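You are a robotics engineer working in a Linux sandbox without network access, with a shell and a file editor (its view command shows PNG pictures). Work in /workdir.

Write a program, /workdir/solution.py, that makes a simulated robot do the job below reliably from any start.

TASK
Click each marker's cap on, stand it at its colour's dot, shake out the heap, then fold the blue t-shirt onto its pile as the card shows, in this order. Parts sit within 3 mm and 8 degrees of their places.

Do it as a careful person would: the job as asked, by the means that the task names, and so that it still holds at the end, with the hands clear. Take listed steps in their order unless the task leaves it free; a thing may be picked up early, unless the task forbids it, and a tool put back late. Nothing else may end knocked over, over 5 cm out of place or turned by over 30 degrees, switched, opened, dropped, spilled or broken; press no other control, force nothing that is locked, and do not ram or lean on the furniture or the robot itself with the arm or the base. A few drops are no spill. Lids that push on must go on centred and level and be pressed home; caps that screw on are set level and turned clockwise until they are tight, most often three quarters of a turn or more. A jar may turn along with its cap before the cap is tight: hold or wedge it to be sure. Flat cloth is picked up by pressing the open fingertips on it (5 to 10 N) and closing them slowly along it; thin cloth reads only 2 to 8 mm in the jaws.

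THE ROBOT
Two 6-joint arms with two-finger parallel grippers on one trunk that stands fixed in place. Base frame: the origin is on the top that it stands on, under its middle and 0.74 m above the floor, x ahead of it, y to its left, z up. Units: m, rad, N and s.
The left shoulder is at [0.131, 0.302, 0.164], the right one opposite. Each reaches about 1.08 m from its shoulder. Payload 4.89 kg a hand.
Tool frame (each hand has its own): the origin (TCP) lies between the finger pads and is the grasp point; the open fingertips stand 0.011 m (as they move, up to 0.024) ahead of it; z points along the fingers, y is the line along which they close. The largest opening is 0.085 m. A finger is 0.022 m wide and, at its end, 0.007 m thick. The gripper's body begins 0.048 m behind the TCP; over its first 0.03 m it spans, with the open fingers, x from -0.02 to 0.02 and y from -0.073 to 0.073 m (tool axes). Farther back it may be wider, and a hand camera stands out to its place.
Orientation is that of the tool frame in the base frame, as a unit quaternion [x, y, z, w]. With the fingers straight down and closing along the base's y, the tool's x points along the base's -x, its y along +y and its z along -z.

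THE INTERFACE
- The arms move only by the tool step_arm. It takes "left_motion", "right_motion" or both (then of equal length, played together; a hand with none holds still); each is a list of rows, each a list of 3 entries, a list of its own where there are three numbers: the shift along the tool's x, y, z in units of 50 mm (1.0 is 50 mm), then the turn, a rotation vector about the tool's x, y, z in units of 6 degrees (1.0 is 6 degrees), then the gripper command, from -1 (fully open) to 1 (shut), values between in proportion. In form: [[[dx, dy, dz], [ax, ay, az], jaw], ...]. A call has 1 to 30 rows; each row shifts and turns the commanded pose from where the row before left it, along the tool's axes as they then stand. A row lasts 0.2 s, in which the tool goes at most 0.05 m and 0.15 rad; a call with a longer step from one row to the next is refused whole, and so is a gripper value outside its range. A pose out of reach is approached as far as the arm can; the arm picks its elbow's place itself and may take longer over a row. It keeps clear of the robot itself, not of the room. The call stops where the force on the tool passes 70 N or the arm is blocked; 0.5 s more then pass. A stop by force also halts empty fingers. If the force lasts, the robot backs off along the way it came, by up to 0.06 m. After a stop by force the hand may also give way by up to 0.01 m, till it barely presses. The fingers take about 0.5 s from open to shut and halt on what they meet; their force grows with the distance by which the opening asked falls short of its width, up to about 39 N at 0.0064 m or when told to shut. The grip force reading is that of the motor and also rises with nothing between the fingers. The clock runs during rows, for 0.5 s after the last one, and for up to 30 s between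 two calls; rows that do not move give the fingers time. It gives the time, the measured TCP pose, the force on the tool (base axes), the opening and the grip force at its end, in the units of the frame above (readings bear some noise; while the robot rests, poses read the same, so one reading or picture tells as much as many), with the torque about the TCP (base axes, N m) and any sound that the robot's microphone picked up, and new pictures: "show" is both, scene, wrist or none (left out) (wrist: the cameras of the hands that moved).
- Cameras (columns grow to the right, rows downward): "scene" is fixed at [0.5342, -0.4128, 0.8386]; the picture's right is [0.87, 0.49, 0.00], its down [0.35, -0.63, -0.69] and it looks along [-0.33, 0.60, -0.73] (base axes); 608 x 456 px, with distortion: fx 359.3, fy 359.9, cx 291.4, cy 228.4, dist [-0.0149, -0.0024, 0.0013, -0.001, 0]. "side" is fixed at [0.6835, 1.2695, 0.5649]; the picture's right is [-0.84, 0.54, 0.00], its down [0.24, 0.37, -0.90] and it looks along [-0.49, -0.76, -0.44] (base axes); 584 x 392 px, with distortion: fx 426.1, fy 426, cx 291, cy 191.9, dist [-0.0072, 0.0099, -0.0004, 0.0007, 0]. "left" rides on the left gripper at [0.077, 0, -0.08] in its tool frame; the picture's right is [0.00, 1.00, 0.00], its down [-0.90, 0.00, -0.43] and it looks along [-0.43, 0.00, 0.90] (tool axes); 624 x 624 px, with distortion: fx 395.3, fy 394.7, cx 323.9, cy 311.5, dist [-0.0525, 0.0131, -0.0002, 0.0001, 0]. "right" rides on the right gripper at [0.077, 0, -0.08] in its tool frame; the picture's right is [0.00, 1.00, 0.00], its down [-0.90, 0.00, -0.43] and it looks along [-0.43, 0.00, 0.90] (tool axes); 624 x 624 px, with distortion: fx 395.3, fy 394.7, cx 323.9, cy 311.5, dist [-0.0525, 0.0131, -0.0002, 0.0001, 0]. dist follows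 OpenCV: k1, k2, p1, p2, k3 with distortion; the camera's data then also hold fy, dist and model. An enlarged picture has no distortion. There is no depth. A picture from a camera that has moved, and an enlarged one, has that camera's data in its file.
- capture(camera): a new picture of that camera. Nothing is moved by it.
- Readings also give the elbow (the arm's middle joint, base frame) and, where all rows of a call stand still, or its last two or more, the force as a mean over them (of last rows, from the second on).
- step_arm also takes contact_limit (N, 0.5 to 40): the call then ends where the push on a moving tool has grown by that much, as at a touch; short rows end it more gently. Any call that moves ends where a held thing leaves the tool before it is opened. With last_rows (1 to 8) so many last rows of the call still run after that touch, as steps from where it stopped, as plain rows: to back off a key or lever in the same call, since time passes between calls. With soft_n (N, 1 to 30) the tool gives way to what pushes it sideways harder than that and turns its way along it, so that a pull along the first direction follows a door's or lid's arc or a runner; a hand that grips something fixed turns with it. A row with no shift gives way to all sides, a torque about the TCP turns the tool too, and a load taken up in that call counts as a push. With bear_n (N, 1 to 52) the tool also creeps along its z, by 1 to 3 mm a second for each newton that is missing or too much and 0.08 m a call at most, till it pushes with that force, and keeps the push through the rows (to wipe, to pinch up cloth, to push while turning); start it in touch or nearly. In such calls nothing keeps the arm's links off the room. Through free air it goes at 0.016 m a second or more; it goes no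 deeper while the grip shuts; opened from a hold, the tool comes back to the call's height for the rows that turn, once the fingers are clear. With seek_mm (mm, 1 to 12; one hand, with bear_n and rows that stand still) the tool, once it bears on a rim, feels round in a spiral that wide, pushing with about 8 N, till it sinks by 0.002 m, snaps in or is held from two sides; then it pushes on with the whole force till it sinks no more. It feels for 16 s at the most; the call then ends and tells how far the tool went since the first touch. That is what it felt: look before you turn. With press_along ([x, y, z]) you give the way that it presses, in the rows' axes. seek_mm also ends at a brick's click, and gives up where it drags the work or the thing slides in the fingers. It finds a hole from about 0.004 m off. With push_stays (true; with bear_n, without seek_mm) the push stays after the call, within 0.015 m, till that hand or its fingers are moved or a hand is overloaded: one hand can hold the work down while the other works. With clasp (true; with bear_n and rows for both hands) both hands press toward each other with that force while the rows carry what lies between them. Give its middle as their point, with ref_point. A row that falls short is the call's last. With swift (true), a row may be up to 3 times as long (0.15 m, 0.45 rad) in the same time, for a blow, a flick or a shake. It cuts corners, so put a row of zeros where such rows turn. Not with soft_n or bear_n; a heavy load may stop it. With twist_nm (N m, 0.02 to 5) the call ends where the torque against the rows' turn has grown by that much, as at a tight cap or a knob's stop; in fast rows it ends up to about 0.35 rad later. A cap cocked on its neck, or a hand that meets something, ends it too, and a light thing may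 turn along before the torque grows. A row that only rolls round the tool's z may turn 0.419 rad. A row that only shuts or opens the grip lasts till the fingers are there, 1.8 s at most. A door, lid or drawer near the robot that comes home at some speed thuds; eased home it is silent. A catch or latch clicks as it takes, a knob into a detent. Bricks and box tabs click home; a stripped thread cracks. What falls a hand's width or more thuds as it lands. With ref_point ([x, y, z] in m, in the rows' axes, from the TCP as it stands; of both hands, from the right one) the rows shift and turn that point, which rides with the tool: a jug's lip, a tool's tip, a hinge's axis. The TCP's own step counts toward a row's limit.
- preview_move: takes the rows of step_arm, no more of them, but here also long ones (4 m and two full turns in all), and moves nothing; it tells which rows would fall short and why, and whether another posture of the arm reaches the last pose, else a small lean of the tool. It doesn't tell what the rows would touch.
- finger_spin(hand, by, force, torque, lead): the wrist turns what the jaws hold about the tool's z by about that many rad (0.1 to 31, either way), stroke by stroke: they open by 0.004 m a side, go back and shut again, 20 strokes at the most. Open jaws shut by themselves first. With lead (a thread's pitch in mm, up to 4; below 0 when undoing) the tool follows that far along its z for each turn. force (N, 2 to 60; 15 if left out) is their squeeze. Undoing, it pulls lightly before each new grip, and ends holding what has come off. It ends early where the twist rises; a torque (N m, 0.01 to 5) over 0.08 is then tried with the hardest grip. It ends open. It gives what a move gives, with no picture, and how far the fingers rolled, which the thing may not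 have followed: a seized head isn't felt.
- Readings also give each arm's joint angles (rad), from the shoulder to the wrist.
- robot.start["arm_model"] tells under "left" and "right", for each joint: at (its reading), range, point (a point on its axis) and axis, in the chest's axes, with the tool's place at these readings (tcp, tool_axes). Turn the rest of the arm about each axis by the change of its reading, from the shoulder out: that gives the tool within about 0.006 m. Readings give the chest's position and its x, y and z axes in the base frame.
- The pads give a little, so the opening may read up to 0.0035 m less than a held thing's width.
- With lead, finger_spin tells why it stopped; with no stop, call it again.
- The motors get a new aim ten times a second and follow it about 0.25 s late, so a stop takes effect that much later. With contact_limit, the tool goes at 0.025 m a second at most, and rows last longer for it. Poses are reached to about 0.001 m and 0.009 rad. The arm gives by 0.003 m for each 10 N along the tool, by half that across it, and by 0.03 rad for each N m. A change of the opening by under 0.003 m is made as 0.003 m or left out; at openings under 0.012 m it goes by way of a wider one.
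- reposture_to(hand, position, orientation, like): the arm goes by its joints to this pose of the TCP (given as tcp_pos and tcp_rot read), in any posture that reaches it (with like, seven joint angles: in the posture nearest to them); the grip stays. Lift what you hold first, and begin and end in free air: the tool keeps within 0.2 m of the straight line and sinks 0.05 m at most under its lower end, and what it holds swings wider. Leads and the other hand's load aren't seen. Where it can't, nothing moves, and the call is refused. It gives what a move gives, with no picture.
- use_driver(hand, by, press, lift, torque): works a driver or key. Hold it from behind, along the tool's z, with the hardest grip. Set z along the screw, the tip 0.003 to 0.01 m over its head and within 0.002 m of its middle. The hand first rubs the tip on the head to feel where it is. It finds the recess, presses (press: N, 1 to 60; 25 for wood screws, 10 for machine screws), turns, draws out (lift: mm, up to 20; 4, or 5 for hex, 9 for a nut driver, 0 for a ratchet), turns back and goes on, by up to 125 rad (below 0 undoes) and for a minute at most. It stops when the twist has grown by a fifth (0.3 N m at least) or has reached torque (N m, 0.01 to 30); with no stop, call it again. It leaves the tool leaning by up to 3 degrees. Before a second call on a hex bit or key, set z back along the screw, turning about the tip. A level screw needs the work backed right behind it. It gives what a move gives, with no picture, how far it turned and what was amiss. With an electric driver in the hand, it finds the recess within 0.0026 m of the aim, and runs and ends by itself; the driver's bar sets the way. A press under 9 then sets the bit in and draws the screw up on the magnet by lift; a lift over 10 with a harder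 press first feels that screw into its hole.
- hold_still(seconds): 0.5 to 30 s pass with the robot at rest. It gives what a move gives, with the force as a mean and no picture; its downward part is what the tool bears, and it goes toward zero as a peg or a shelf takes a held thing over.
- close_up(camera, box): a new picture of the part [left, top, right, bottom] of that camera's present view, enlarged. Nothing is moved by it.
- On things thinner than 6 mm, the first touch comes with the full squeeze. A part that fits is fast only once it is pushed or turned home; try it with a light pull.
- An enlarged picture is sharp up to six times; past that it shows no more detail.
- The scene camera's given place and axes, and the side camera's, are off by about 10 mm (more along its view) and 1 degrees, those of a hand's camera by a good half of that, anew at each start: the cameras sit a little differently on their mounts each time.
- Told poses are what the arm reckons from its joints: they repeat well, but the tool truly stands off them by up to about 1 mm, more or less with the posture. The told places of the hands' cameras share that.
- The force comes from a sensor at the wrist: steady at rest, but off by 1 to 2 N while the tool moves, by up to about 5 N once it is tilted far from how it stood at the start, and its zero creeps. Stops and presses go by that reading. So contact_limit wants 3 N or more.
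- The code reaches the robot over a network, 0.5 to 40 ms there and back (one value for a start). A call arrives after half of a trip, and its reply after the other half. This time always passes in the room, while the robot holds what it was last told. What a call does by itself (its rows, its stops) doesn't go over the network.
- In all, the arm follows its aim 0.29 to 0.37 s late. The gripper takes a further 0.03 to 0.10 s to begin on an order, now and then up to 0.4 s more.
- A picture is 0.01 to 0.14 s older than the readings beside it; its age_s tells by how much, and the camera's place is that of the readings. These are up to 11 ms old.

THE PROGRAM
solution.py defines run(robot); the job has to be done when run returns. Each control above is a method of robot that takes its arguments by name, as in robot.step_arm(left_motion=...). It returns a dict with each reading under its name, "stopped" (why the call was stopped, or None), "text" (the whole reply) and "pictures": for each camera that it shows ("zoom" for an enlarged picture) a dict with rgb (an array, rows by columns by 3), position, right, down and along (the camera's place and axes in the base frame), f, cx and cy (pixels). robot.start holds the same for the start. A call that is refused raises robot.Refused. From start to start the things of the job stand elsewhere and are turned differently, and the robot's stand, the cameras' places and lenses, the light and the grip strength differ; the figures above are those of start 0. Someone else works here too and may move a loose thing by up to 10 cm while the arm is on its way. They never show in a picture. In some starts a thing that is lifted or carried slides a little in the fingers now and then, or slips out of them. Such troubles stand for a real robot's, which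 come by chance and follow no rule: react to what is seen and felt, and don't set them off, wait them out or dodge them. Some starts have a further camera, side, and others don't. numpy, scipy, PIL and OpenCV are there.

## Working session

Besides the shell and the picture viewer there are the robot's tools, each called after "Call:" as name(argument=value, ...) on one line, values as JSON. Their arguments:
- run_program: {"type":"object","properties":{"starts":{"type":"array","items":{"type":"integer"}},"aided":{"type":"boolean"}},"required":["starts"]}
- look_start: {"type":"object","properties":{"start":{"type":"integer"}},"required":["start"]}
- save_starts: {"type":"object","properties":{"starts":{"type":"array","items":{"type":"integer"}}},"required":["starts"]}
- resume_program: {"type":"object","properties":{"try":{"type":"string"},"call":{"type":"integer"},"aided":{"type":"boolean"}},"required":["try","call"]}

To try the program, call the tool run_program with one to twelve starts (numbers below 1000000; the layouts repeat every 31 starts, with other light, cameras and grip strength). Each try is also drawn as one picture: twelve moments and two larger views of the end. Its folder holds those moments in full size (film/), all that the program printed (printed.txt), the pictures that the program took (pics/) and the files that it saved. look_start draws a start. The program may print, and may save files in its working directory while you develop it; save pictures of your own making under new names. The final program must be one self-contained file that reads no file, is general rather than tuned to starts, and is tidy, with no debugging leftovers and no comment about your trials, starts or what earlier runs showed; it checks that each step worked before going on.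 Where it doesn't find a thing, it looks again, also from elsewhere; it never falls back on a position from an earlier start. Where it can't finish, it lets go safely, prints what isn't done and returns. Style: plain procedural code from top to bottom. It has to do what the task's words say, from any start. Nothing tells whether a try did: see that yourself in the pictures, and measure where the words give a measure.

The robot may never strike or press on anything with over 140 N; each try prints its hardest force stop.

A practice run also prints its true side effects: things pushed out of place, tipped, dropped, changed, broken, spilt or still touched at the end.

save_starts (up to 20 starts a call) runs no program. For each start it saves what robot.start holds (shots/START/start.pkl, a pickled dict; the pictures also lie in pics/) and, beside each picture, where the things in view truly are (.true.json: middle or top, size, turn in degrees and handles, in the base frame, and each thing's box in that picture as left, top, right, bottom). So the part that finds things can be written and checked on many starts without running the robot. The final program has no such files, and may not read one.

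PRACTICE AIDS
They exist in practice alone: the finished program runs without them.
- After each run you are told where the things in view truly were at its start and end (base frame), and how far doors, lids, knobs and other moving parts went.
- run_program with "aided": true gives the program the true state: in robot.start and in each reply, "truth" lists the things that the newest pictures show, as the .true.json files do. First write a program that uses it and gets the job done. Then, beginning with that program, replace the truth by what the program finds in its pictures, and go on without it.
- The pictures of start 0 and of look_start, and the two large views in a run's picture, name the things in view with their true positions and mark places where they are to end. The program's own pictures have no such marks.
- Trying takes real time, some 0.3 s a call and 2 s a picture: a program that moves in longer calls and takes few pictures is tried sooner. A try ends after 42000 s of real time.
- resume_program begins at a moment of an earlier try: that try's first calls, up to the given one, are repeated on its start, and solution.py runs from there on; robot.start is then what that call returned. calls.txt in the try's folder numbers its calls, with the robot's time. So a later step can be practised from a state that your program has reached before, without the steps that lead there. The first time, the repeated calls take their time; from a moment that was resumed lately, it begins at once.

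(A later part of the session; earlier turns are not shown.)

Call:
run_program(starts=[0,2,5,7,8,11,15,19,21,22,24,25], aided=true)

```text
start 0: the program ran to its end; ended at 355 s after 138 calls; force stops 0; side effects: none; picture: runs/069_start0/film.png
truly, at the start (base frame, m): red marker middle [0.34, -0.121, 0.017], turned 105.0 degrees; yellow marker middle [0.45, -0.121, 0.017], turned 105.0 degrees; green marker middle [0.285, -0.121, 0.017], turned 105.0 degrees; purple marker middle [0.395, -0.121, 0.017], turned 105.0 degrees; red marker cap middle [0.172, -0.002, 0.019], turned 171.0 degrees; yellow marker cap middle [0.1, -0.115, 0.019], turned -92.0 degrees; green marker cap middle [0.25, -0.17, 0.019], turned -82.0 degrees; purple marker cap middle [0.097, -0.161, 0.019], turned 22.0 degrees; blue t-shirt middle [0.051, 0.949, -0.005], its own corners (two of the hem, then the upper outer ends) [[0.031, 0.87, -0.038], [0.028, 0.948, -0.039], [0.151, 0.946, -0.039], [-0.032, 0.903, -0.037]], the middle of its top edge [0.12, 1.029, -0.038], 17% lying open; folded blue t-shirt middle [0.35, 0.081, 0.04], turned 91.0 degrees; folded blue t-shirt middle [0.342, 0.076, 0.019], turned 89.0 degrees; class board middle [0.285, -0.002, 0.011], turned 90.0 degrees
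truly, at the end (base frame, m): red marker middle [0.34, -0.121, 0.017], turned 105.0 degrees; yellow marker middle [0.45, -0.121, 0.017], turned 105.0 degrees; green marker middle [0.286, -0.121, 0.017], turned 104.0 degrees; purple marker middle [0.395, -0.121, 0.017], turned 105.0 degrees; red marker cap middle [0.122, -0.038, 0.019], turned 165.0 degrees; yellow marker cap middle [0.098, -0.115, 0.019], turned -175.0 degrees; green marker cap middle [0.248, -0.171, 0.019], turned -167.0 degrees; purple marker cap middle [0.097, -0.158, 0.018], turned 102.0 degrees; blue t-shirt middle [0.375, 0.082, 0.063], its own corners (two of the hem, then the upper outer ends) [[0.261, 0.023, 0.06], [0.275, 0.127, 0.059], [0.381, 0.027, 0.06], [0.36, 0.138, 0.056]], the middle of its top edge [0.26, 0.087, 0.057], 28% lying open; class board middle [0.285, -0.002, 0.011], turned 90.0 degrees; folded blue t-shirt middle [0.35, 0.079, 0.04], turned 91.0 degrees; folded blue t-shirt middle [0.342, 0.075, 0.019], turned 88.0 degrees; marker block middle [0.127, 0.108, 0.029], turned 90.0 degrees

start 2: the program ran to its end; ended at 324 s after 134 calls; force stops 0; side effects: none; picture: runs/069_start2/film.png
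truly, at the start (base frame, m): red marker middle [0.39, -0.071, 0.017], turned 105.0 degrees; yellow marker middle [0.5, -0.071, 0.017], turned 105.0 degrees; green marker middle [0.335, -0.071, 0.017], turned 105.0 degrees; purple marker middle [0.445, -0.071, 0.017], turned 105.0 degrees; red marker cap middle [0.225, 0.04, 0.019], turned -49.0 degrees; yellow marker cap middle [0.143, 0.018, 0.019], turned 164.0 degrees; green marker cap middle [0.289, -0.096, 0.019], turned 138.0 degrees; purple marker cap middle [0.189, -0.084, 0.019], turned 59.0 degrees; blue t-shirt middle [0.11, 1.012, -0.005], its own corners (two of the hem, then the upper outer ends) [[0.102, 0.932, -0.038], [0.088, 1.009, -0.039], [0.21, 1.023, -0.039], [0.034, 0.956, -0.037]], the middle of its top edge [0.168, 1.102, -0.038], 17% lying open; folded blue t-shirt middle [0.4, 0.131, 0.04], turned 91.0 degrees; folded blue t-shirt middle [0.392, 0.126, 0.019], turned 89.0 degrees; class board middle [0.335, 0.048, 0.011], turned 90.0 degrees; marker block middle [0.177, 0.158, 0.029], turned 90.0 degrees
truly, at the end (base frame, m): red marker middle [0.39, -0.071, 0.017], turned 105.0 degrees; yellow marker middle [0.5, -0.071, 0.017], turned 105.0 degrees; green marker middle [0.335, -0.071, 0.017], turned 105.0 degrees; purple marker middle [0.445, -0.071, 0.017], turned 105.0 degrees; red marker cap middle [0.225, 0.04, 0.019], turned -49.0 degrees; yellow marker cap middle [0.143, 0.018, 0.019], turned 164.0 degrees; green marker cap middle [0.289, -0.096, 0.019], turned 138.0 degrees; purple marker cap middle [0.189, -0.084, 0.019], turned 59.0 degrees; blue t-shirt middle [0.374, 0.573, 0.007], its own corners (two of the hem, then the upper outer ends) [[0.549, 0.378, 0.005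], [0.341, 0.312, 0.009], [0.35, 0.663, 0.024], [0.573, 0.714, 0.014]], the middle of its top edge [0.299, 0.764, 0.002], 70% lying open; folded blue t-shirt middle [0.4, 0.131, 0.04], turned 91.0 degrees; folded blue t-shirt middle [0.392, 0.126, 0.019], turned 89.0 degrees; marker block middle [0.177, 0.158, 0.029], turned 90.0 degrees

start 5: the program ran to its end; ended at 371 s after 142 calls; force stops 0; side effects: none; picture: runs/069_start5/film.png
truly, at the start (base frame, m): red marker middle [0.34, -0.121, 0.017], turned 104.0 degrees; yellow marker middle [0.45, -0.121, 0.017], turned 104.0 degrees; green marker middle [0.285, -0.121, 0.017], turned 104.0 degrees; purple marker middle [0.395, -0.121, 0.017], turned 104.0 degrees; red marker cap middle [0.214, -0.112, 0.019], turned -177.0 degrees; yellow marker cap middle [0.1, -0.055, 0.019], turned -49.0 degrees; green marker cap middle [0.235, -0.148, 0.019], turned 159.0 degrees; purple marker cap middle [0.121, -0.235, 0.01], turned -63.0 degrees; blue t-shirt middle [-0.022, 0.94, -0.005], its own corners (two of the hem, then the upper outer ends) [[-0.03, 0.86, -0.038], [-0.044, 0.937, -0.039], [0.078, 0.951, -0.039], [-0.098, 0.884, -0.037]], the middle of its top edge [0.036, 1.03, -0.038], 17% lying open; folded blue t-shirt middle [0.35, 0.081, 0.04], turned 91.0 degrees; folded blue t-shirt middle [0.342, 0.076, 0.019], turned 89.0 degrees; class board middle [0.285, -0.002, 0.011], turned 90.0 degrees; marker block middle [0.127, 0.108, 0.029], turned 90.0 degrees
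truly, at the end (base frame, m): red marker middle [0.34, -0.121, 0.017], turned 104.0 degrees; yellow marker middle [0.45, -0.121, 0.017], turned 104.0 degrees; green marker middle [0.285, -0.121, 0.017], turned 104.0 degrees; purple marker middle [0.395, -0.121, 0.017], turned 104.0 degrees; red marker cap middle [0.213, -0.11, 0.019], turned 101.0 degrees; yellow marker cap middle [0.102, -0.054, 0.019], turned 41.0 degrees; green marker cap middle [0.235, -0.145, 0.019], turned 74.0 degrees; purple marker cap middle [0.121, -0.235, 0.01], turned -63.0 degrees; blue t-shirt middle [0.371, 0.083, 0.063], its own corners (two of the hem, then the upper outer ends) [[0.257, 0.024, 0.062], [0.273, 0.159, 0.065], [0.387, 0.032, 0.072], [0.349, 0.128, 0.055]], the middle of its top edge [0.259, 0.09, 0.056], 28% lying open; class board middle [0.285, -0.002, 0.011], turned 90.0 degrees; folded blue t-shirt middle [0.35, 0.08, 0.04], turned 91.0 degrees; folded blue t-shirt middle [0.342, 0.076, 0.019], turned 89.0 degrees; marker block middle [0.127, 0.108, 0.029], turned 90.0 degrees

start 7: the program ran to its end; ended at 461 s after 179 calls; force stops 0; side effects: none; picture: runs/069_start7/film.png
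truly, at the start (base frame, m): red marker middle [0.34, -0.121, 0.017], turned 105.0 degrees; yellow marker middle [0.45, -0.121, 0.017], turned 105.0 degrees; green marker middle [0.285, -0.121, 0.017], turned 105.0 degrees; purple marker middle [0.395, -0.121, 0.017], turned 105.0 degrees; red marker cap middle [0.171, -0.009, 0.019], turned 131.0 degrees; yellow marker cap middle [0.152, -0.053, 0.019], turned 152.0 degrees; green marker cap middle [0.177, -0.137, 0.019], turned -172.0 degrees; purple marker cap middle [0.119, -0.176, 0.019], turned -58.0 degrees; blue t-shirt middle [0.072, 0.946, -0.005], its own corners (two of the hem, then the upper outer ends) [[0.066, 0.865, -0.038], [0.049, 0.942, -0.039], [0.171, 0.96, -0.039], [-0.002, 0.887, -0.037]], the middle of its top edge [0.126, 1.037, -0.038], 17% lying open; folded blue t-shirt middle [0.35, 0.081, 0.04], turned 91.0 degrees; folded blue t-shirt middle [0.342, 0.076, 0.019], turned 89.0 degrees; class board middle [0.285, -0.002, 0.011], turned 90.0 degrees; marker block middle [0.127, 0.108, 0.029], turned 90.0 degrees
truly, at the end (base frame, m): red marker middle [0.34, -0.121, 0.017], turned 104.0 degrees; yellow marker middle [0.45, -0.121, 0.017], turned 104.0 degrees; green marker middle [0.285, -0.121, 0.017], turned 104.0 degrees; purple marker middle [0.395, -0.121, 0.017], turned 104.0 degrees; red marker cap middle [0.172, -0.007, 0.019], turned 42.0 degrees; yellow marker cap middle [0.153, -0.051, 0.019], turned 66.0 degrees; green marker cap middle [0.176, -0.135, 0.019], turned 107.0 degrees; purple marker cap middle [0.117, -0.178, 0.019], turned -147.0 degrees; blue t-shirt middle [0.356, 0.071, 0.065], its own corners (two of the hem, then the upper outer ends) [[0.258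, 0.033, 0.059], [0.263, 0.119, 0.061], [0.346, 0.036, 0.068], [0.357, 0.113, 0.055]], the middle of its top edge [0.238, 0.076, 0.06], 27% lying open; class board middle [0.285, -0.002, 0.011], turned 90.0 degrees; folded blue t-shirt middle [0.35, 0.081, 0.04], turned 91.0 degrees; folded blue t-shirt middle [0.342, 0.076, 0.019], turned 89.0 degrees; marker block middle [0.127, 0.108, 0.029], turned 90.0 degrees

start 8: the program ran to its end; ended at 281 s after 110 calls; force stops 0; side effects: none; picture: runs/069_start8/film.png
truly, at the start (base frame, m): red marker middle [0.34, -0.021, 0.017], turned 104.0 degrees; yellow marker middle [0.45, -0.021, 0.017], turned 104.0 degrees; green marker middle [0.285, -0.021, 0.017], turned 104.0 degrees; purple marker middle [0.395, -0.021, 0.017], turned 104.0 degrees; red marker cap middle [0.195, -0.006, 0.019], turned 179.0 degrees; yellow marker cap middle [0.107, 0.014, 0.019], turned -2.0 degrees; green marker cap middle [0.231, -0.048, 0.019], turned 180.0 degrees; purple marker cap middle [0.062, -0.045, 0.01], turned 178.0 degrees; blue t-shirt middle [-0.023, 1.049, -0.005], its own corners (two of the hem, then the upper outer ends) [[-0.032, 0.969, -0.038], [-0.046, 1.046, -0.039], [0.077, 1.06, -0.039], [-0.099, 0.993, -0.037]], the middle of its top edge [0.035, 1.139, -0.038], 17% lying open; folded blue t-shirt middle [0.35, 0.181, 0.04], turned 91.0 degrees; folded blue t-shirt middle [0.342, 0.176, 0.019], turned 89.0 degrees; class board middle [0.285, 0.098, 0.011], turned 90.0 degrees; marker block middle [0.127, 0.208, 0.029], turned 90.0 degrees
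truly, at the end (base frame, m): red marker middle [0.34, -0.021, 0.017], turned 104.0 degrees; yellow marker middle [0.45, -0.021, 0.017], turned 104.0 degrees; green marker middle [0.285, -0.021, 0.017], turned 104.0 degrees; purple marker middle [0.395, -0.021, 0.017], turned 104.0 degrees; red marker cap middle [0.192, -0.006, 0.019], turned -167.0 degrees; yellow marker cap middle [0.109, 0.015, 0.019], turned 44.0 degrees; green marker cap middle [0.228, -0.048, 0.019], turned -166.0 degrees; purple marker cap middle [0.062, -0.045, 0.01], turned 178.0 degrees; blue t-shirt middle [0.291, 0.607, 0.005], its own corners (two of the hem, then the upper outer ends) [[0.483, 0.434, 0.005], [0.205, 0.357, 0.002], [0.016, 0.669, 0.001], [0.534, 0.703, 0.014]], the middle of its top edge [0.267, 0.786, 0.002], 86% lying open; folded blue t-shirt middle [0.35, 0.181, 0.04], turned 91.0 degrees; folded blue t-shirt middle [0.342, 0.176, 0.019], turned 89.0 degrees; marker block middle [0.126, 0.205, 0.029], turned 91.0 degrees

start 11: the program ran to its end; ended at 231 s after 102 calls; force stops 0; side effects: none; picture: runs/069_start11/film.png
truly, at the start (base frame, m): red marker middle [0.34, -0.021, 0.017], turned 105.0 degrees; yellow marker middle [0.45, -0.021, 0.017], turned 105.0 degrees; green marker middle [0.285, -0.021, 0.017], turned 105.0 degrees; purple marker middle [0.395, -0.021, 0.017], turned 105.0 degrees; red marker cap middle [0.16, 0.089, 0.019], turned 120.0 degrees; yellow marker cap middle [0.11, 0.078, 0.019], turned -112.0 degrees; green marker cap middle [0.247, -0.061, 0.019], turned 97.0 degrees; purple marker cap middle [0.09, -0.077, 0.019], turned 57.0 degrees; blue t-shirt middle [0.059, 1.055, -0.005], its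 own corners (two of the hem, then the upper outer ends) [[0.063, 0.974, -0.038], [0.037, 1.048, -0.039], [0.156, 1.081, -0.039], [-0.007, 0.987, -0.037]], the middle of its top edge [0.102, 1.152, -0.038], 17% lying open; folded blue t-shirt middle [0.35, 0.181, 0.04], turned 91.0 degrees; folded blue t-shirt middle [0.342, 0.176, 0.019], turned 89.0 degrees; class board middle [0.285, 0.098, 0.011], turned 90.0 degrees; marker block middle [0.127, 0.208, 0.029], turned 90.0 degrees
truly, at the end (base frame, m): red marker middle [0.34, -0.021, 0.017], turned 105.0 degrees; yellow marker middle [0.45, -0.021, 0.017], turned 105.0 degrees; green marker middle [0.285, -0.021, 0.017], turned 105.0 degrees; purple marker middle [0.395, -0.021, 0.017], turned 105.0 degrees; red marker cap middle [0.162, 0.09, 0.019], turned 28.0 degrees; yellow marker cap middle [0.107, 0.078, 0.019], turned 168.0 degrees; green marker cap middle [0.245, -0.061, 0.019], turned -180.0 degrees; purple marker cap middle [0.089, -0.074, 0.018], turned 124.0 degrees; blue t-shirt middle [0.389, 0.399, 0.015], its own corners (two of the hem, then the upper outer ends) [[0.459, 0.45, 0.041], [0.231, 0.367, 0.032], [0.537, 0.391, -0.042], [0.306, 0.406, 0.001]], the middle of its top edge [0.4, 0.496, 0.002], 28% lying open; folded blue t-shirt middle [0.35, 0.181, 0.04], turned 91.0 degrees; folded blue t-shirt middle [0.342, 0.176, 0.019], turned 89.0 degrees; marker block middle [0.126, 0.206, 0.029], turned 90.0 degrees

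start 15: the program ran to its end; ended at 346 s after 133 calls; force stops 0; side effects: none; picture: runs/069_start15/film.png
truly, at the start (base frame, m): red marker middle [0.34, -0.121, 0.017], turned 104.0 degrees; yellow marker middle [0.45, -0.121, 0.017], turned 104.0 degrees; green marker middle [0.285, -0.121, 0.017], turned 104.0 degrees; purple marker middle [0.395, -0.121, 0.017], turned 104.0 degrees; red marker cap middle [0.228, -0.109, 0.018], turned 91.0 degrees; yellow marker cap middle [0.054, -0.105, 0.009], turned 58.0 degrees; green marker cap middle [0.216, -0.193, 0.019], turned 85.0 degrees; purple marker cap middle [0.121, -0.236, 0.01], turned -61.0 degrees; blue t-shirt middle [0.066, 0.956, -0.005], its own corners (two of the hem, then the upper outer ends) [[0.063, 0.875, -0.038], [0.043, 0.951, -0.039], [0.164, 0.974, -0.039], [-0.006, 0.894, -0.037]], the middle of its top edge [0.117, 1.049, -0.038], 17% lying open; folded blue t-shirt middle [0.35, 0.081, 0.04], turned 91.0 degrees; folded blue t-shirt middle [0.342, 0.076, 0.019], turned 89.0 degrees; class board middle [0.285, -0.002, 0.011], turned 90.0 degrees; marker block middle [0.127, 0.108, 0.029], turned 90.0 degrees
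truly, at the end (base frame, m): red marker middle [0.34, -0.121, 0.017], turned 104.0 degrees; yellow marker middle [0.45, -0.121, 0.017], turned 104.0 degrees; green marker middle [0.285, -0.121, 0.017], turned 104.0 degrees; purple marker middle [0.395, -0.121, 0.017], turned 104.0 degrees; red marker cap middle [0.228, -0.109, 0.018], turned 91.0 degrees; yellow marker cap middle [0.054, -0.105, 0.009], turned 58.0 degrees; green marker cap middle [0.216, -0.193, 0.019], turned 85.0 degrees; purple marker cap middle [0.121, -0.236, 0.01], turned -61.0 degrees; blue t-shirt middle [0.36, 0.084, 0.063], its own corners (two of the hem, then the upper outer ends) [[0.264, 0.023, 0.059], [0.269, 0.146, 0.059], [0.355, 0.04, 0.059], [0.342, 0.138, 0.056]], the middle of its top edge [0.241, 0.088, 0.058], 28% lying open; class board middle [0.285, -0.002, 0.011], turned 90.0 degrees; folded blue t-shirt middle [0.35, 0.081, 0.04], turned 91.0 degrees; folded blue t-shirt middle [0.342, 0.076, 0.019], turned 89.0 degrees; marker block middle [0.127, 0.108, 0.029], turned 90.0 degrees

start 19: the program ran to its end; ended at 152 s after 70 calls; force stops 0; side effects: none; picture: runs/069_start19/film.png
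truly, at the start (base frame, m): red marker middle [0.34, -0.021, 0.017], turned 105.0 degrees; yellow marker middle [0.45, -0.021, 0.017], turned 105.0 degrees; green marker middle [0.285, -0.021, 0.017], turned 105.0 degrees; purple marker middle [0.395, -0.021, 0.017], turned 105.0 degrees; red marker cap middle [0.187, 0.008, 0.018], turned -179.0 degrees; yellow marker cap middle [0.1, 0.012, 0.018], turned 61.0 degrees; green marker cap middle [0.213, -0.083, 0.019], turned 45.0 degrees; purple marker cap middle [0.132, -0.085, 0.018], turned 72.0 degrees; blue t-shirt middle [0.072, 1.036, -0.005], its own corners (two of the hem, then the upper outer ends) [[0.07, 0.956, -0.038], [0.049, 1.031, -0.039], [0.17, 1.056, -0.039], [0.001, 0.973, -0.037]], the middle of its top edge [0.121, 1.131, -0.038], 17% lying open; folded blue t-shirt middle [0.35, 0.181, 0.04], turned 91.0 degrees; folded blue t-shirt middle [0.342, 0.176, 0.019], turned 89.0 degrees; class board middle [0.285, 0.098, 0.011], turned 90.0 degrees
truly, at the end (base frame, m): red marker middle [0.34, -0.021, 0.017], turned 105.0 degrees; yellow marker middle [0.45, -0.021, 0.017], turned 105.0 degrees; green marker middle [0.285, -0.021, 0.017], turned 105.0 degrees; purple marker middle [0.395, -0.021, 0.017], turned 105.0 degrees; red marker cap middle [0.187, 0.008, 0.018], turned -179.0 degrees; yellow marker cap middle [0.1, 0.012, 0.018], turned 61.0 degrees; green marker cap middle [0.213, -0.083, 0.019], turned 45.0 degrees; purple marker cap middle [0.132, -0.085, 0.018], turned 72.0 degrees; blue t-shirt middle [0.341, 0.577, 0.027], its own corners (two of the hem, then the upper outer ends) [[0.341, 0.476, 0.011], [0.439, 0.467, 0.007], [0.363, 0.511, 0.006], [0.266, 0.673,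 0.024]], the middle of its top edge [0.353, 0.633, 0.013], 24% lying open; folded blue t-shirt middle [0.35, 0.181, 0.04], turned 91.0 degrees; folded blue t-shirt middle [0.342, 0.176, 0.019], turned 89.0 degrees

start 21: the program ran to its end; ended at 212 s after 86 calls; force stops 0; side effects: none; picture: runs/069_start21/film.png
truly, at the start (base frame, m): red marker middle [0.34, -0.221, 0.017], turned 105.0 degrees; yellow marker middle [0.45, -0.221, 0.017], turned 105.0 degrees; green marker middle [0.285, -0.221, 0.017], turned 105.0 degrees; purple marker middle [0.395, -0.221, 0.017], turned 105.0 degrees; red marker cap middle [0.192, -0.212, 0.019], turned 143.0 degrees; yellow marker cap middle [0.101, -0.113, 0.019], turned 103.0 degrees; green marker cap middle [0.193, -0.274, 0.019], turned 59.0 degrees; purple marker cap middle [0.079, -0.29, 0.017], turned -152.0 degrees; blue t-shirt middle [0.068, 0.851, -0.005], its own corners (two of the hem, then the upper outer ends) [[0.064, 0.77, -0.038], [0.045, 0.846, -0.039], [0.166, 0.868, -0.039], [-0.005, 0.79, -0.037]], the middle of its top edge [0.119, 0.944, -0.038], 17% lying open; folded blue t-shirt middle [0.35, -0.019, 0.04], turned 91.0 degrees; folded blue t-shirt middle [0.342, -0.024, 0.019], turned 89.0 degrees; class board middle [0.285, -0.102, 0.011], turned 90.0 degrees; marker block middle [0.127, 0.008, 0.029], turned 90.0 degrees
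truly, at the end (base frame, m): red marker middle [0.34, -0.221, 0.017], turned 105.0 degrees; yellow marker middle [0.45, -0.221, 0.017], turned 105.0 degrees; green marker middle [0.285, -0.221, 0.017], turned 105.0 degrees; purple marker middle [0.395, -0.221, 0.017], turned 105.0 degrees; red marker cap middle [0.192, -0.212, 0.019], turned 143.0 degrees; yellow marker cap middle [0.101, -0.113, 0.019], turned 103.0 degrees; green marker cap middle [0.193, -0.274, 0.019], turned 59.0 degrees; purple marker cap middle [0.079, -0.29, 0.017], turned -152.0 degrees; blue t-shirt middle [0.348, 0.481, 0.006], its own corners (two of the hem, then the upper outer ends) [[0.473, 0.249, 0.007], [0.249, 0.254, 0.012], [0.362, 0.574, 0.006], [0.535, 0.596, -0.053]], the middle of its top edge [0.331, 0.679, 0.002], 68% lying open; rag middle [0.099, 1.064, -0.015], its own corners [[0.035, 1.041, -0.032], [0.099, 0.982, -0.021], [0.046, 1.025, 0.019], [0.112, 1.176, -0.039]], 21% lying open; folded blue t-shirt middle [0.35, -0.019, 0.04], turned 91.0 degrees

start 22: the program ran to its end; ended at 288 s after 111 calls; force stops 0; side effects: none; picture: runs/069_start22/film.png
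truly, at the start (base frame, m): red marker middle [0.34, -0.021, 0.017], turned 105.0 degrees; yellow marker middle [0.45, -0.021, 0.017], turned 105.0 degrees; green marker middle [0.285, -0.021, 0.017], turned 105.0 degrees; purple marker middle [0.395, -0.021, 0.017], turned 105.0 degrees; red marker cap middle [0.25, 0.001, 0.019], turned 178.0 degrees; yellow marker cap middle [0.176, 0.099, 0.019], turned 95.0 degrees; green marker cap middle [0.21, -0.052, 0.03], turned -90.0 degrees; purple marker cap middle [0.112, -0.061, 0.019], turned 93.0 degrees; blue t-shirt middle [0.002, 1.05, -0.005], its own corners (two of the hem, then the upper outer ends) [[-0.014, 0.971, -0.038], [-0.021, 1.049, -0.039], [0.103, 1.051, -0.039], [-0.079, 1.001, -0.037]], the middle of its top edge [0.068, 1.134, -0.038], 17% lying open; folded blue t-shirt middle [0.35, 0.181, 0.04], turned 91.0 degrees; folded blue t-shirt middle [0.342, 0.176, 0.019], turned 89.0 degrees; class board middle [0.285, 0.098, 0.011], turned 90.0 degrees
truly, at the end (base frame, m): red marker middle [0.34, -0.021, 0.017], turned 105.0 degrees; yellow marker middle [0.45, -0.021, 0.017], turned 105.0 degrees; green marker middle [0.285, -0.021, 0.017], turned 105.0 degrees; purple marker middle [0.395, -0.021, 0.017], turned 105.0 degrees; red marker cap middle [0.25, 0.001, 0.019], turned 178.0 degrees; yellow marker cap middle [0.176, 0.099, 0.019], turned 95.0 degrees; green marker cap middle [0.21, -0.052, 0.03], turned -90.0 degrees; purple marker cap middle [0.112, -0.061, 0.019], turned 93.0 degrees; blue t-shirt middle [0.292, 0.628, 0.004], its own corners (two of the hem, then the upper outer ends) [[0.179, 0.346, 0.012], [0.519, 0.424, 0.011], [0.53, 0.802, 0.008], [0.041, 0.691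, 0.012]], the middle of its top edge [0.275, 0.798, 0.017], 90% lying open; folded blue t-shirt middle [0.35, 0.181, 0.04], turned 91.0 degrees; folded blue t-shirt middle [0.342, 0.176, 0.019], turned 89.0 degrees; marker block middle [0.127, 0.208, 0.029], turned 90.0 degrees

start 24: the program ran to its end; ended at 154 s after 74 calls; force stops 0; side effects: none; picture: runs/069_start24/film.png
truly, at the start (base frame, m): red marker middle [0.39, -0.071, 0.017], turned 105.0 degrees; yellow marker middle [0.5, -0.071, 0.017], turned 105.0 degrees; green marker middle [0.335, -0.071, 0.017], turned 105.0 degrees; purple marker middle [0.445, -0.071, 0.017], turned 105.0 degrees; red marker cap middle [0.279, -0.061, 0.019], turned -53.0 degrees; yellow marker cap middle [0.156, -0.058, 0.019], turned -27.0 degrees; green marker cap middle [0.274, -0.128, 0.019], turned 134.0 degrees; purple marker cap middle [0.215, -0.117, 0.019], turned -81.0 degrees; blue t-shirt middle [0.05, 0.997, -0.005], its own corners (two of the hem, then the upper outer ends) [[0.038, 0.917, -0.038], [0.027, 0.994, -0.039], [0.15, 1.004, -0.039], [-0.028, 0.943, -0.037]], the middle of its top edge [0.11, 1.084, -0.038], 17% lying open; folded blue t-shirt middle [0.4, 0.131, 0.04], turned 91.0 degrees; folded blue t-shirt middle [0.392, 0.126, 0.019], turned 89.0 degrees; class board middle [0.335, 0.048, 0.011], turned 90.0 degrees; marker block middle [0.177, 0.158, 0.029], turned 90.0 degrees
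truly, at the end (base frame, m): red marker middle [0.39, -0.071, 0.017], turned 105.0 degrees; yellow marker middle [0.5, -0.071, 0.017], turned 105.0 degrees; green marker middle [0.335, -0.071, 0.017], turned 105.0 degrees; purple marker middle [0.445, -0.071, 0.017], turned 105.0 degrees; red marker cap middle [0.279, -0.061, 0.019], turned -53.0 degrees; yellow marker cap middle [0.156, -0.058, 0.019], turned -27.0 degrees; green marker cap middle [0.274, -0.128, 0.019], turned 134.0 degrees; purple marker cap middle [0.215, -0.117, 0.019], turned -81.0 degrees; blue t-shirt middle [0.252, 0.585, 0.008], its own corners (two of the hem, then the upper outer ends) [[0.36, 0.565, 0.001], [0.393, 0.346, 0.021], [0.434, 0.691, 0.016], [0.115, 0.687, 0.01]], the middle of its top edge [0.216, 0.768, 0.002], 57% lying open; folded blue t-shirt middle [0.4, 0.131, 0.04], turned 91.0 degrees; folded blue t-shirt middle [0.392, 0.126, 0.019], turned 89.0 degrees

start 25: the program ran to its end; ended at 319 s after 117 calls; force stops 0; side effects: none; picture: runs/069_start25/film.png
truly, at the start (base frame, m): red marker middle [0.34, -0.221, 0.017], turned 104.0 degrees; yellow marker middle [0.45, -0.221, 0.017], turned 104.0 degrees; green marker middle [0.285, -0.221, 0.017], turned 104.0 degrees; purple marker middle [0.395, -0.221, 0.017], turned 104.0 degrees; red marker cap middle [0.175, -0.143, 0.019], turned -168.0 degrees; yellow marker cap middle [0.111, -0.16, 0.019], turned 159.0 degrees; green marker cap middle [0.244, -0.24, 0.019], turned -137.0 degrees; purple marker cap middle [0.155, -0.34, 0.009], turned -123.0 degrees; blue t-shirt middle [0.058, 0.838, -0.005], its own corners (two of the hem, then the upper outer ends) [[0.047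, 0.758, -0.038], [0.035, 0.835, -0.039], [0.157, 0.846, -0.039], [-0.02, 0.783, -0.037]], the middle of its top edge [0.117, 0.925, -0.038], 18% lying open; folded blue t-shirt middle [0.35, -0.019, 0.04], turned 91.0 degrees; folded blue t-shirt middle [0.342, -0.024, 0.019], turned 89.0 degrees; class board middle [0.285, -0.102, 0.011], turned 90.0 degrees; marker block middle [0.127, 0.008, 0.029], turned 90.0 degrees
truly, at the end (base frame, m): red marker middle [0.34, -0.221, 0.017], turned 104.0 degrees; yellow marker middle [0.45, -0.221, 0.017], turned 104.0 degrees; green marker middle [0.285, -0.221, 0.017], turned 104.0 degrees; purple marker middle [0.395, -0.221, 0.017], turned 104.0 degrees; red marker cap middle [0.175, -0.143, 0.019], turned -168.0 degrees; yellow marker cap middle [0.111, -0.16, 0.019], turned 159.0 degrees; green marker cap middle [0.244, -0.24, 0.019], turned -137.0 degrees; purple marker cap middle [0.155, -0.34, 0.009], turned -123.0 degrees; blue t-shirt middle [0.311, 0.506, 0.004], its own corners (two of the hem, then the upper outer ends) [[0.492, 0.314, 0.003], [0.204, 0.249, 0.002], [0.044, 0.586, 0.001], [0.558, 0.592, -0.009]], the middle of its top edge [0.296, 0.693, 0.002], 87% lying open; rag middle [0.099, 1.064, -0.015], its own corners [[0.035, 1.041, -0.032], [0.099, 0.982, -0.021], [0.046, 1.025, 0.019], [0.112, 1.176, -0.039]], 21% lying open; folded blue t-shirt middle [0.35, -0.019, 0.04], turned 91.0 degrees
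```

```bash
cd /workdir && ls && ls src && wc -l src/*.py && cat lg.sh && cat mk.sh
```

```text
all.py
aside.py
both.py
both2.py
cal.py
cal2.py
cal3.py
chk.py
dry.py
dry2.py
dry3.py
drym.py
fake.py
feas.py
feas2.py
feas3.py
geo.py
lg.sh
meet.py
mk.sh
off.py
pics
pile.py
ptop.py
reach2.py
reach3.py
rep.py
runs
shots
solution.py
src
start0
stats.py
t1.py
t10.py
t11.py
t2.py
t20.py
t21.py
t22.py
t23.py
t3.py
t4.py
t5.py
t6.py
t7.py
t8.py
t9.py
tmp
tools.py
top.py
trace.py
tsee.py
vis.py
b1.py
base.py
c1.py
cam.py
cloth.py
cloth_v1.py
cloth_v2.py
cloth_v3.py
cloth_v4.py
cloth_v5.py
dbg.py
e1.py
e2.py
e3.py
e4.py
e5.py
e6.py
e7.py
e8.py
e9.py
f1.py
f2.py
f3.py
fold.py
fold_v1.py
g1.py
g2.py
g3.py
g4.py
g5.py
g6.py
g7.py
h1.py
kin.py
kin_old.py
kin_v1.py
kin_v2.py
markers.py
rods.py
see.py
shirt.py
shirt_v1.py
shirt_v2.py
x1.py
x2.py
x3.py
x4.py
x5.py
y1.py
y2.py
y3.py
z1.py
z2.py
z3.py
    21 src/b1.py
   141 src/base.py
    64 src/c1.py
   115 src/cam.py
   156 src/cloth.py
   149 src/cloth_v1.py
   123 src/cloth_v2.py
   146 src/cloth_v3.py
   148 src/cloth_v4.py
   156 src/cloth_v5.py
   164 src/dbg.py
    33 src/e1.py
    24 src/e2.py
    51 src/e3.py
    37 src/e4.py
    31 src/e5.py
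    45 src/e6.py
    89 src/e7.py
    51 src/e8.py
    64 src/e9.py
    71 src/f1.py
    34 src/f2.py
    34 src/f3.py
   151 src/fold.py
   159 src/fold_v1.py
    88 src/g1.py
    91 src/g2.py
    55 src/g3.py
    14 src/g4.py
    52 src/g5.py
    84 src/g6.py
    65 src/g7.py
   117 src/h1.py
   181 src/kin.py
    67 src/kin_old.py
   125 src/kin_v1.py
   166 src/kin_v2.py
   296 src/markers.py
    96 src/rods.py
   125 src/see.py
   328 src/shirt.py
   284 src/shirt_v1.py
   302 src/shirt_v2.py
    20 src/x1.py
    18 src/x2.py
    52 src/x3.py
    48 src/x4.py
   134 src/x5.py
    17 src/y1.py
    17 src/y2.py
    39 src/y3.py
    92 src/z1.py
    52 src/z2.py
    35 src/z3.py
  5317 total
#!/bin/bash
# usage lg.sh RUN [pattern]
pat=${2:-'STUCK|CRASH|leant|^open|^check|^\[pinch|neck off|on pile'}
for d in runs/$1*; do echo "== $d"; grep -v "^   truth" $d/log.txt | grep -E "$pat" | sed -E 's/ wall=[0-9]+//; s/F\[[^]]*\] //g' | cut -c1-${W:-170}; done
#!/bin/bash
cd /workdir/src; cat "$@" > ../solution.py
```

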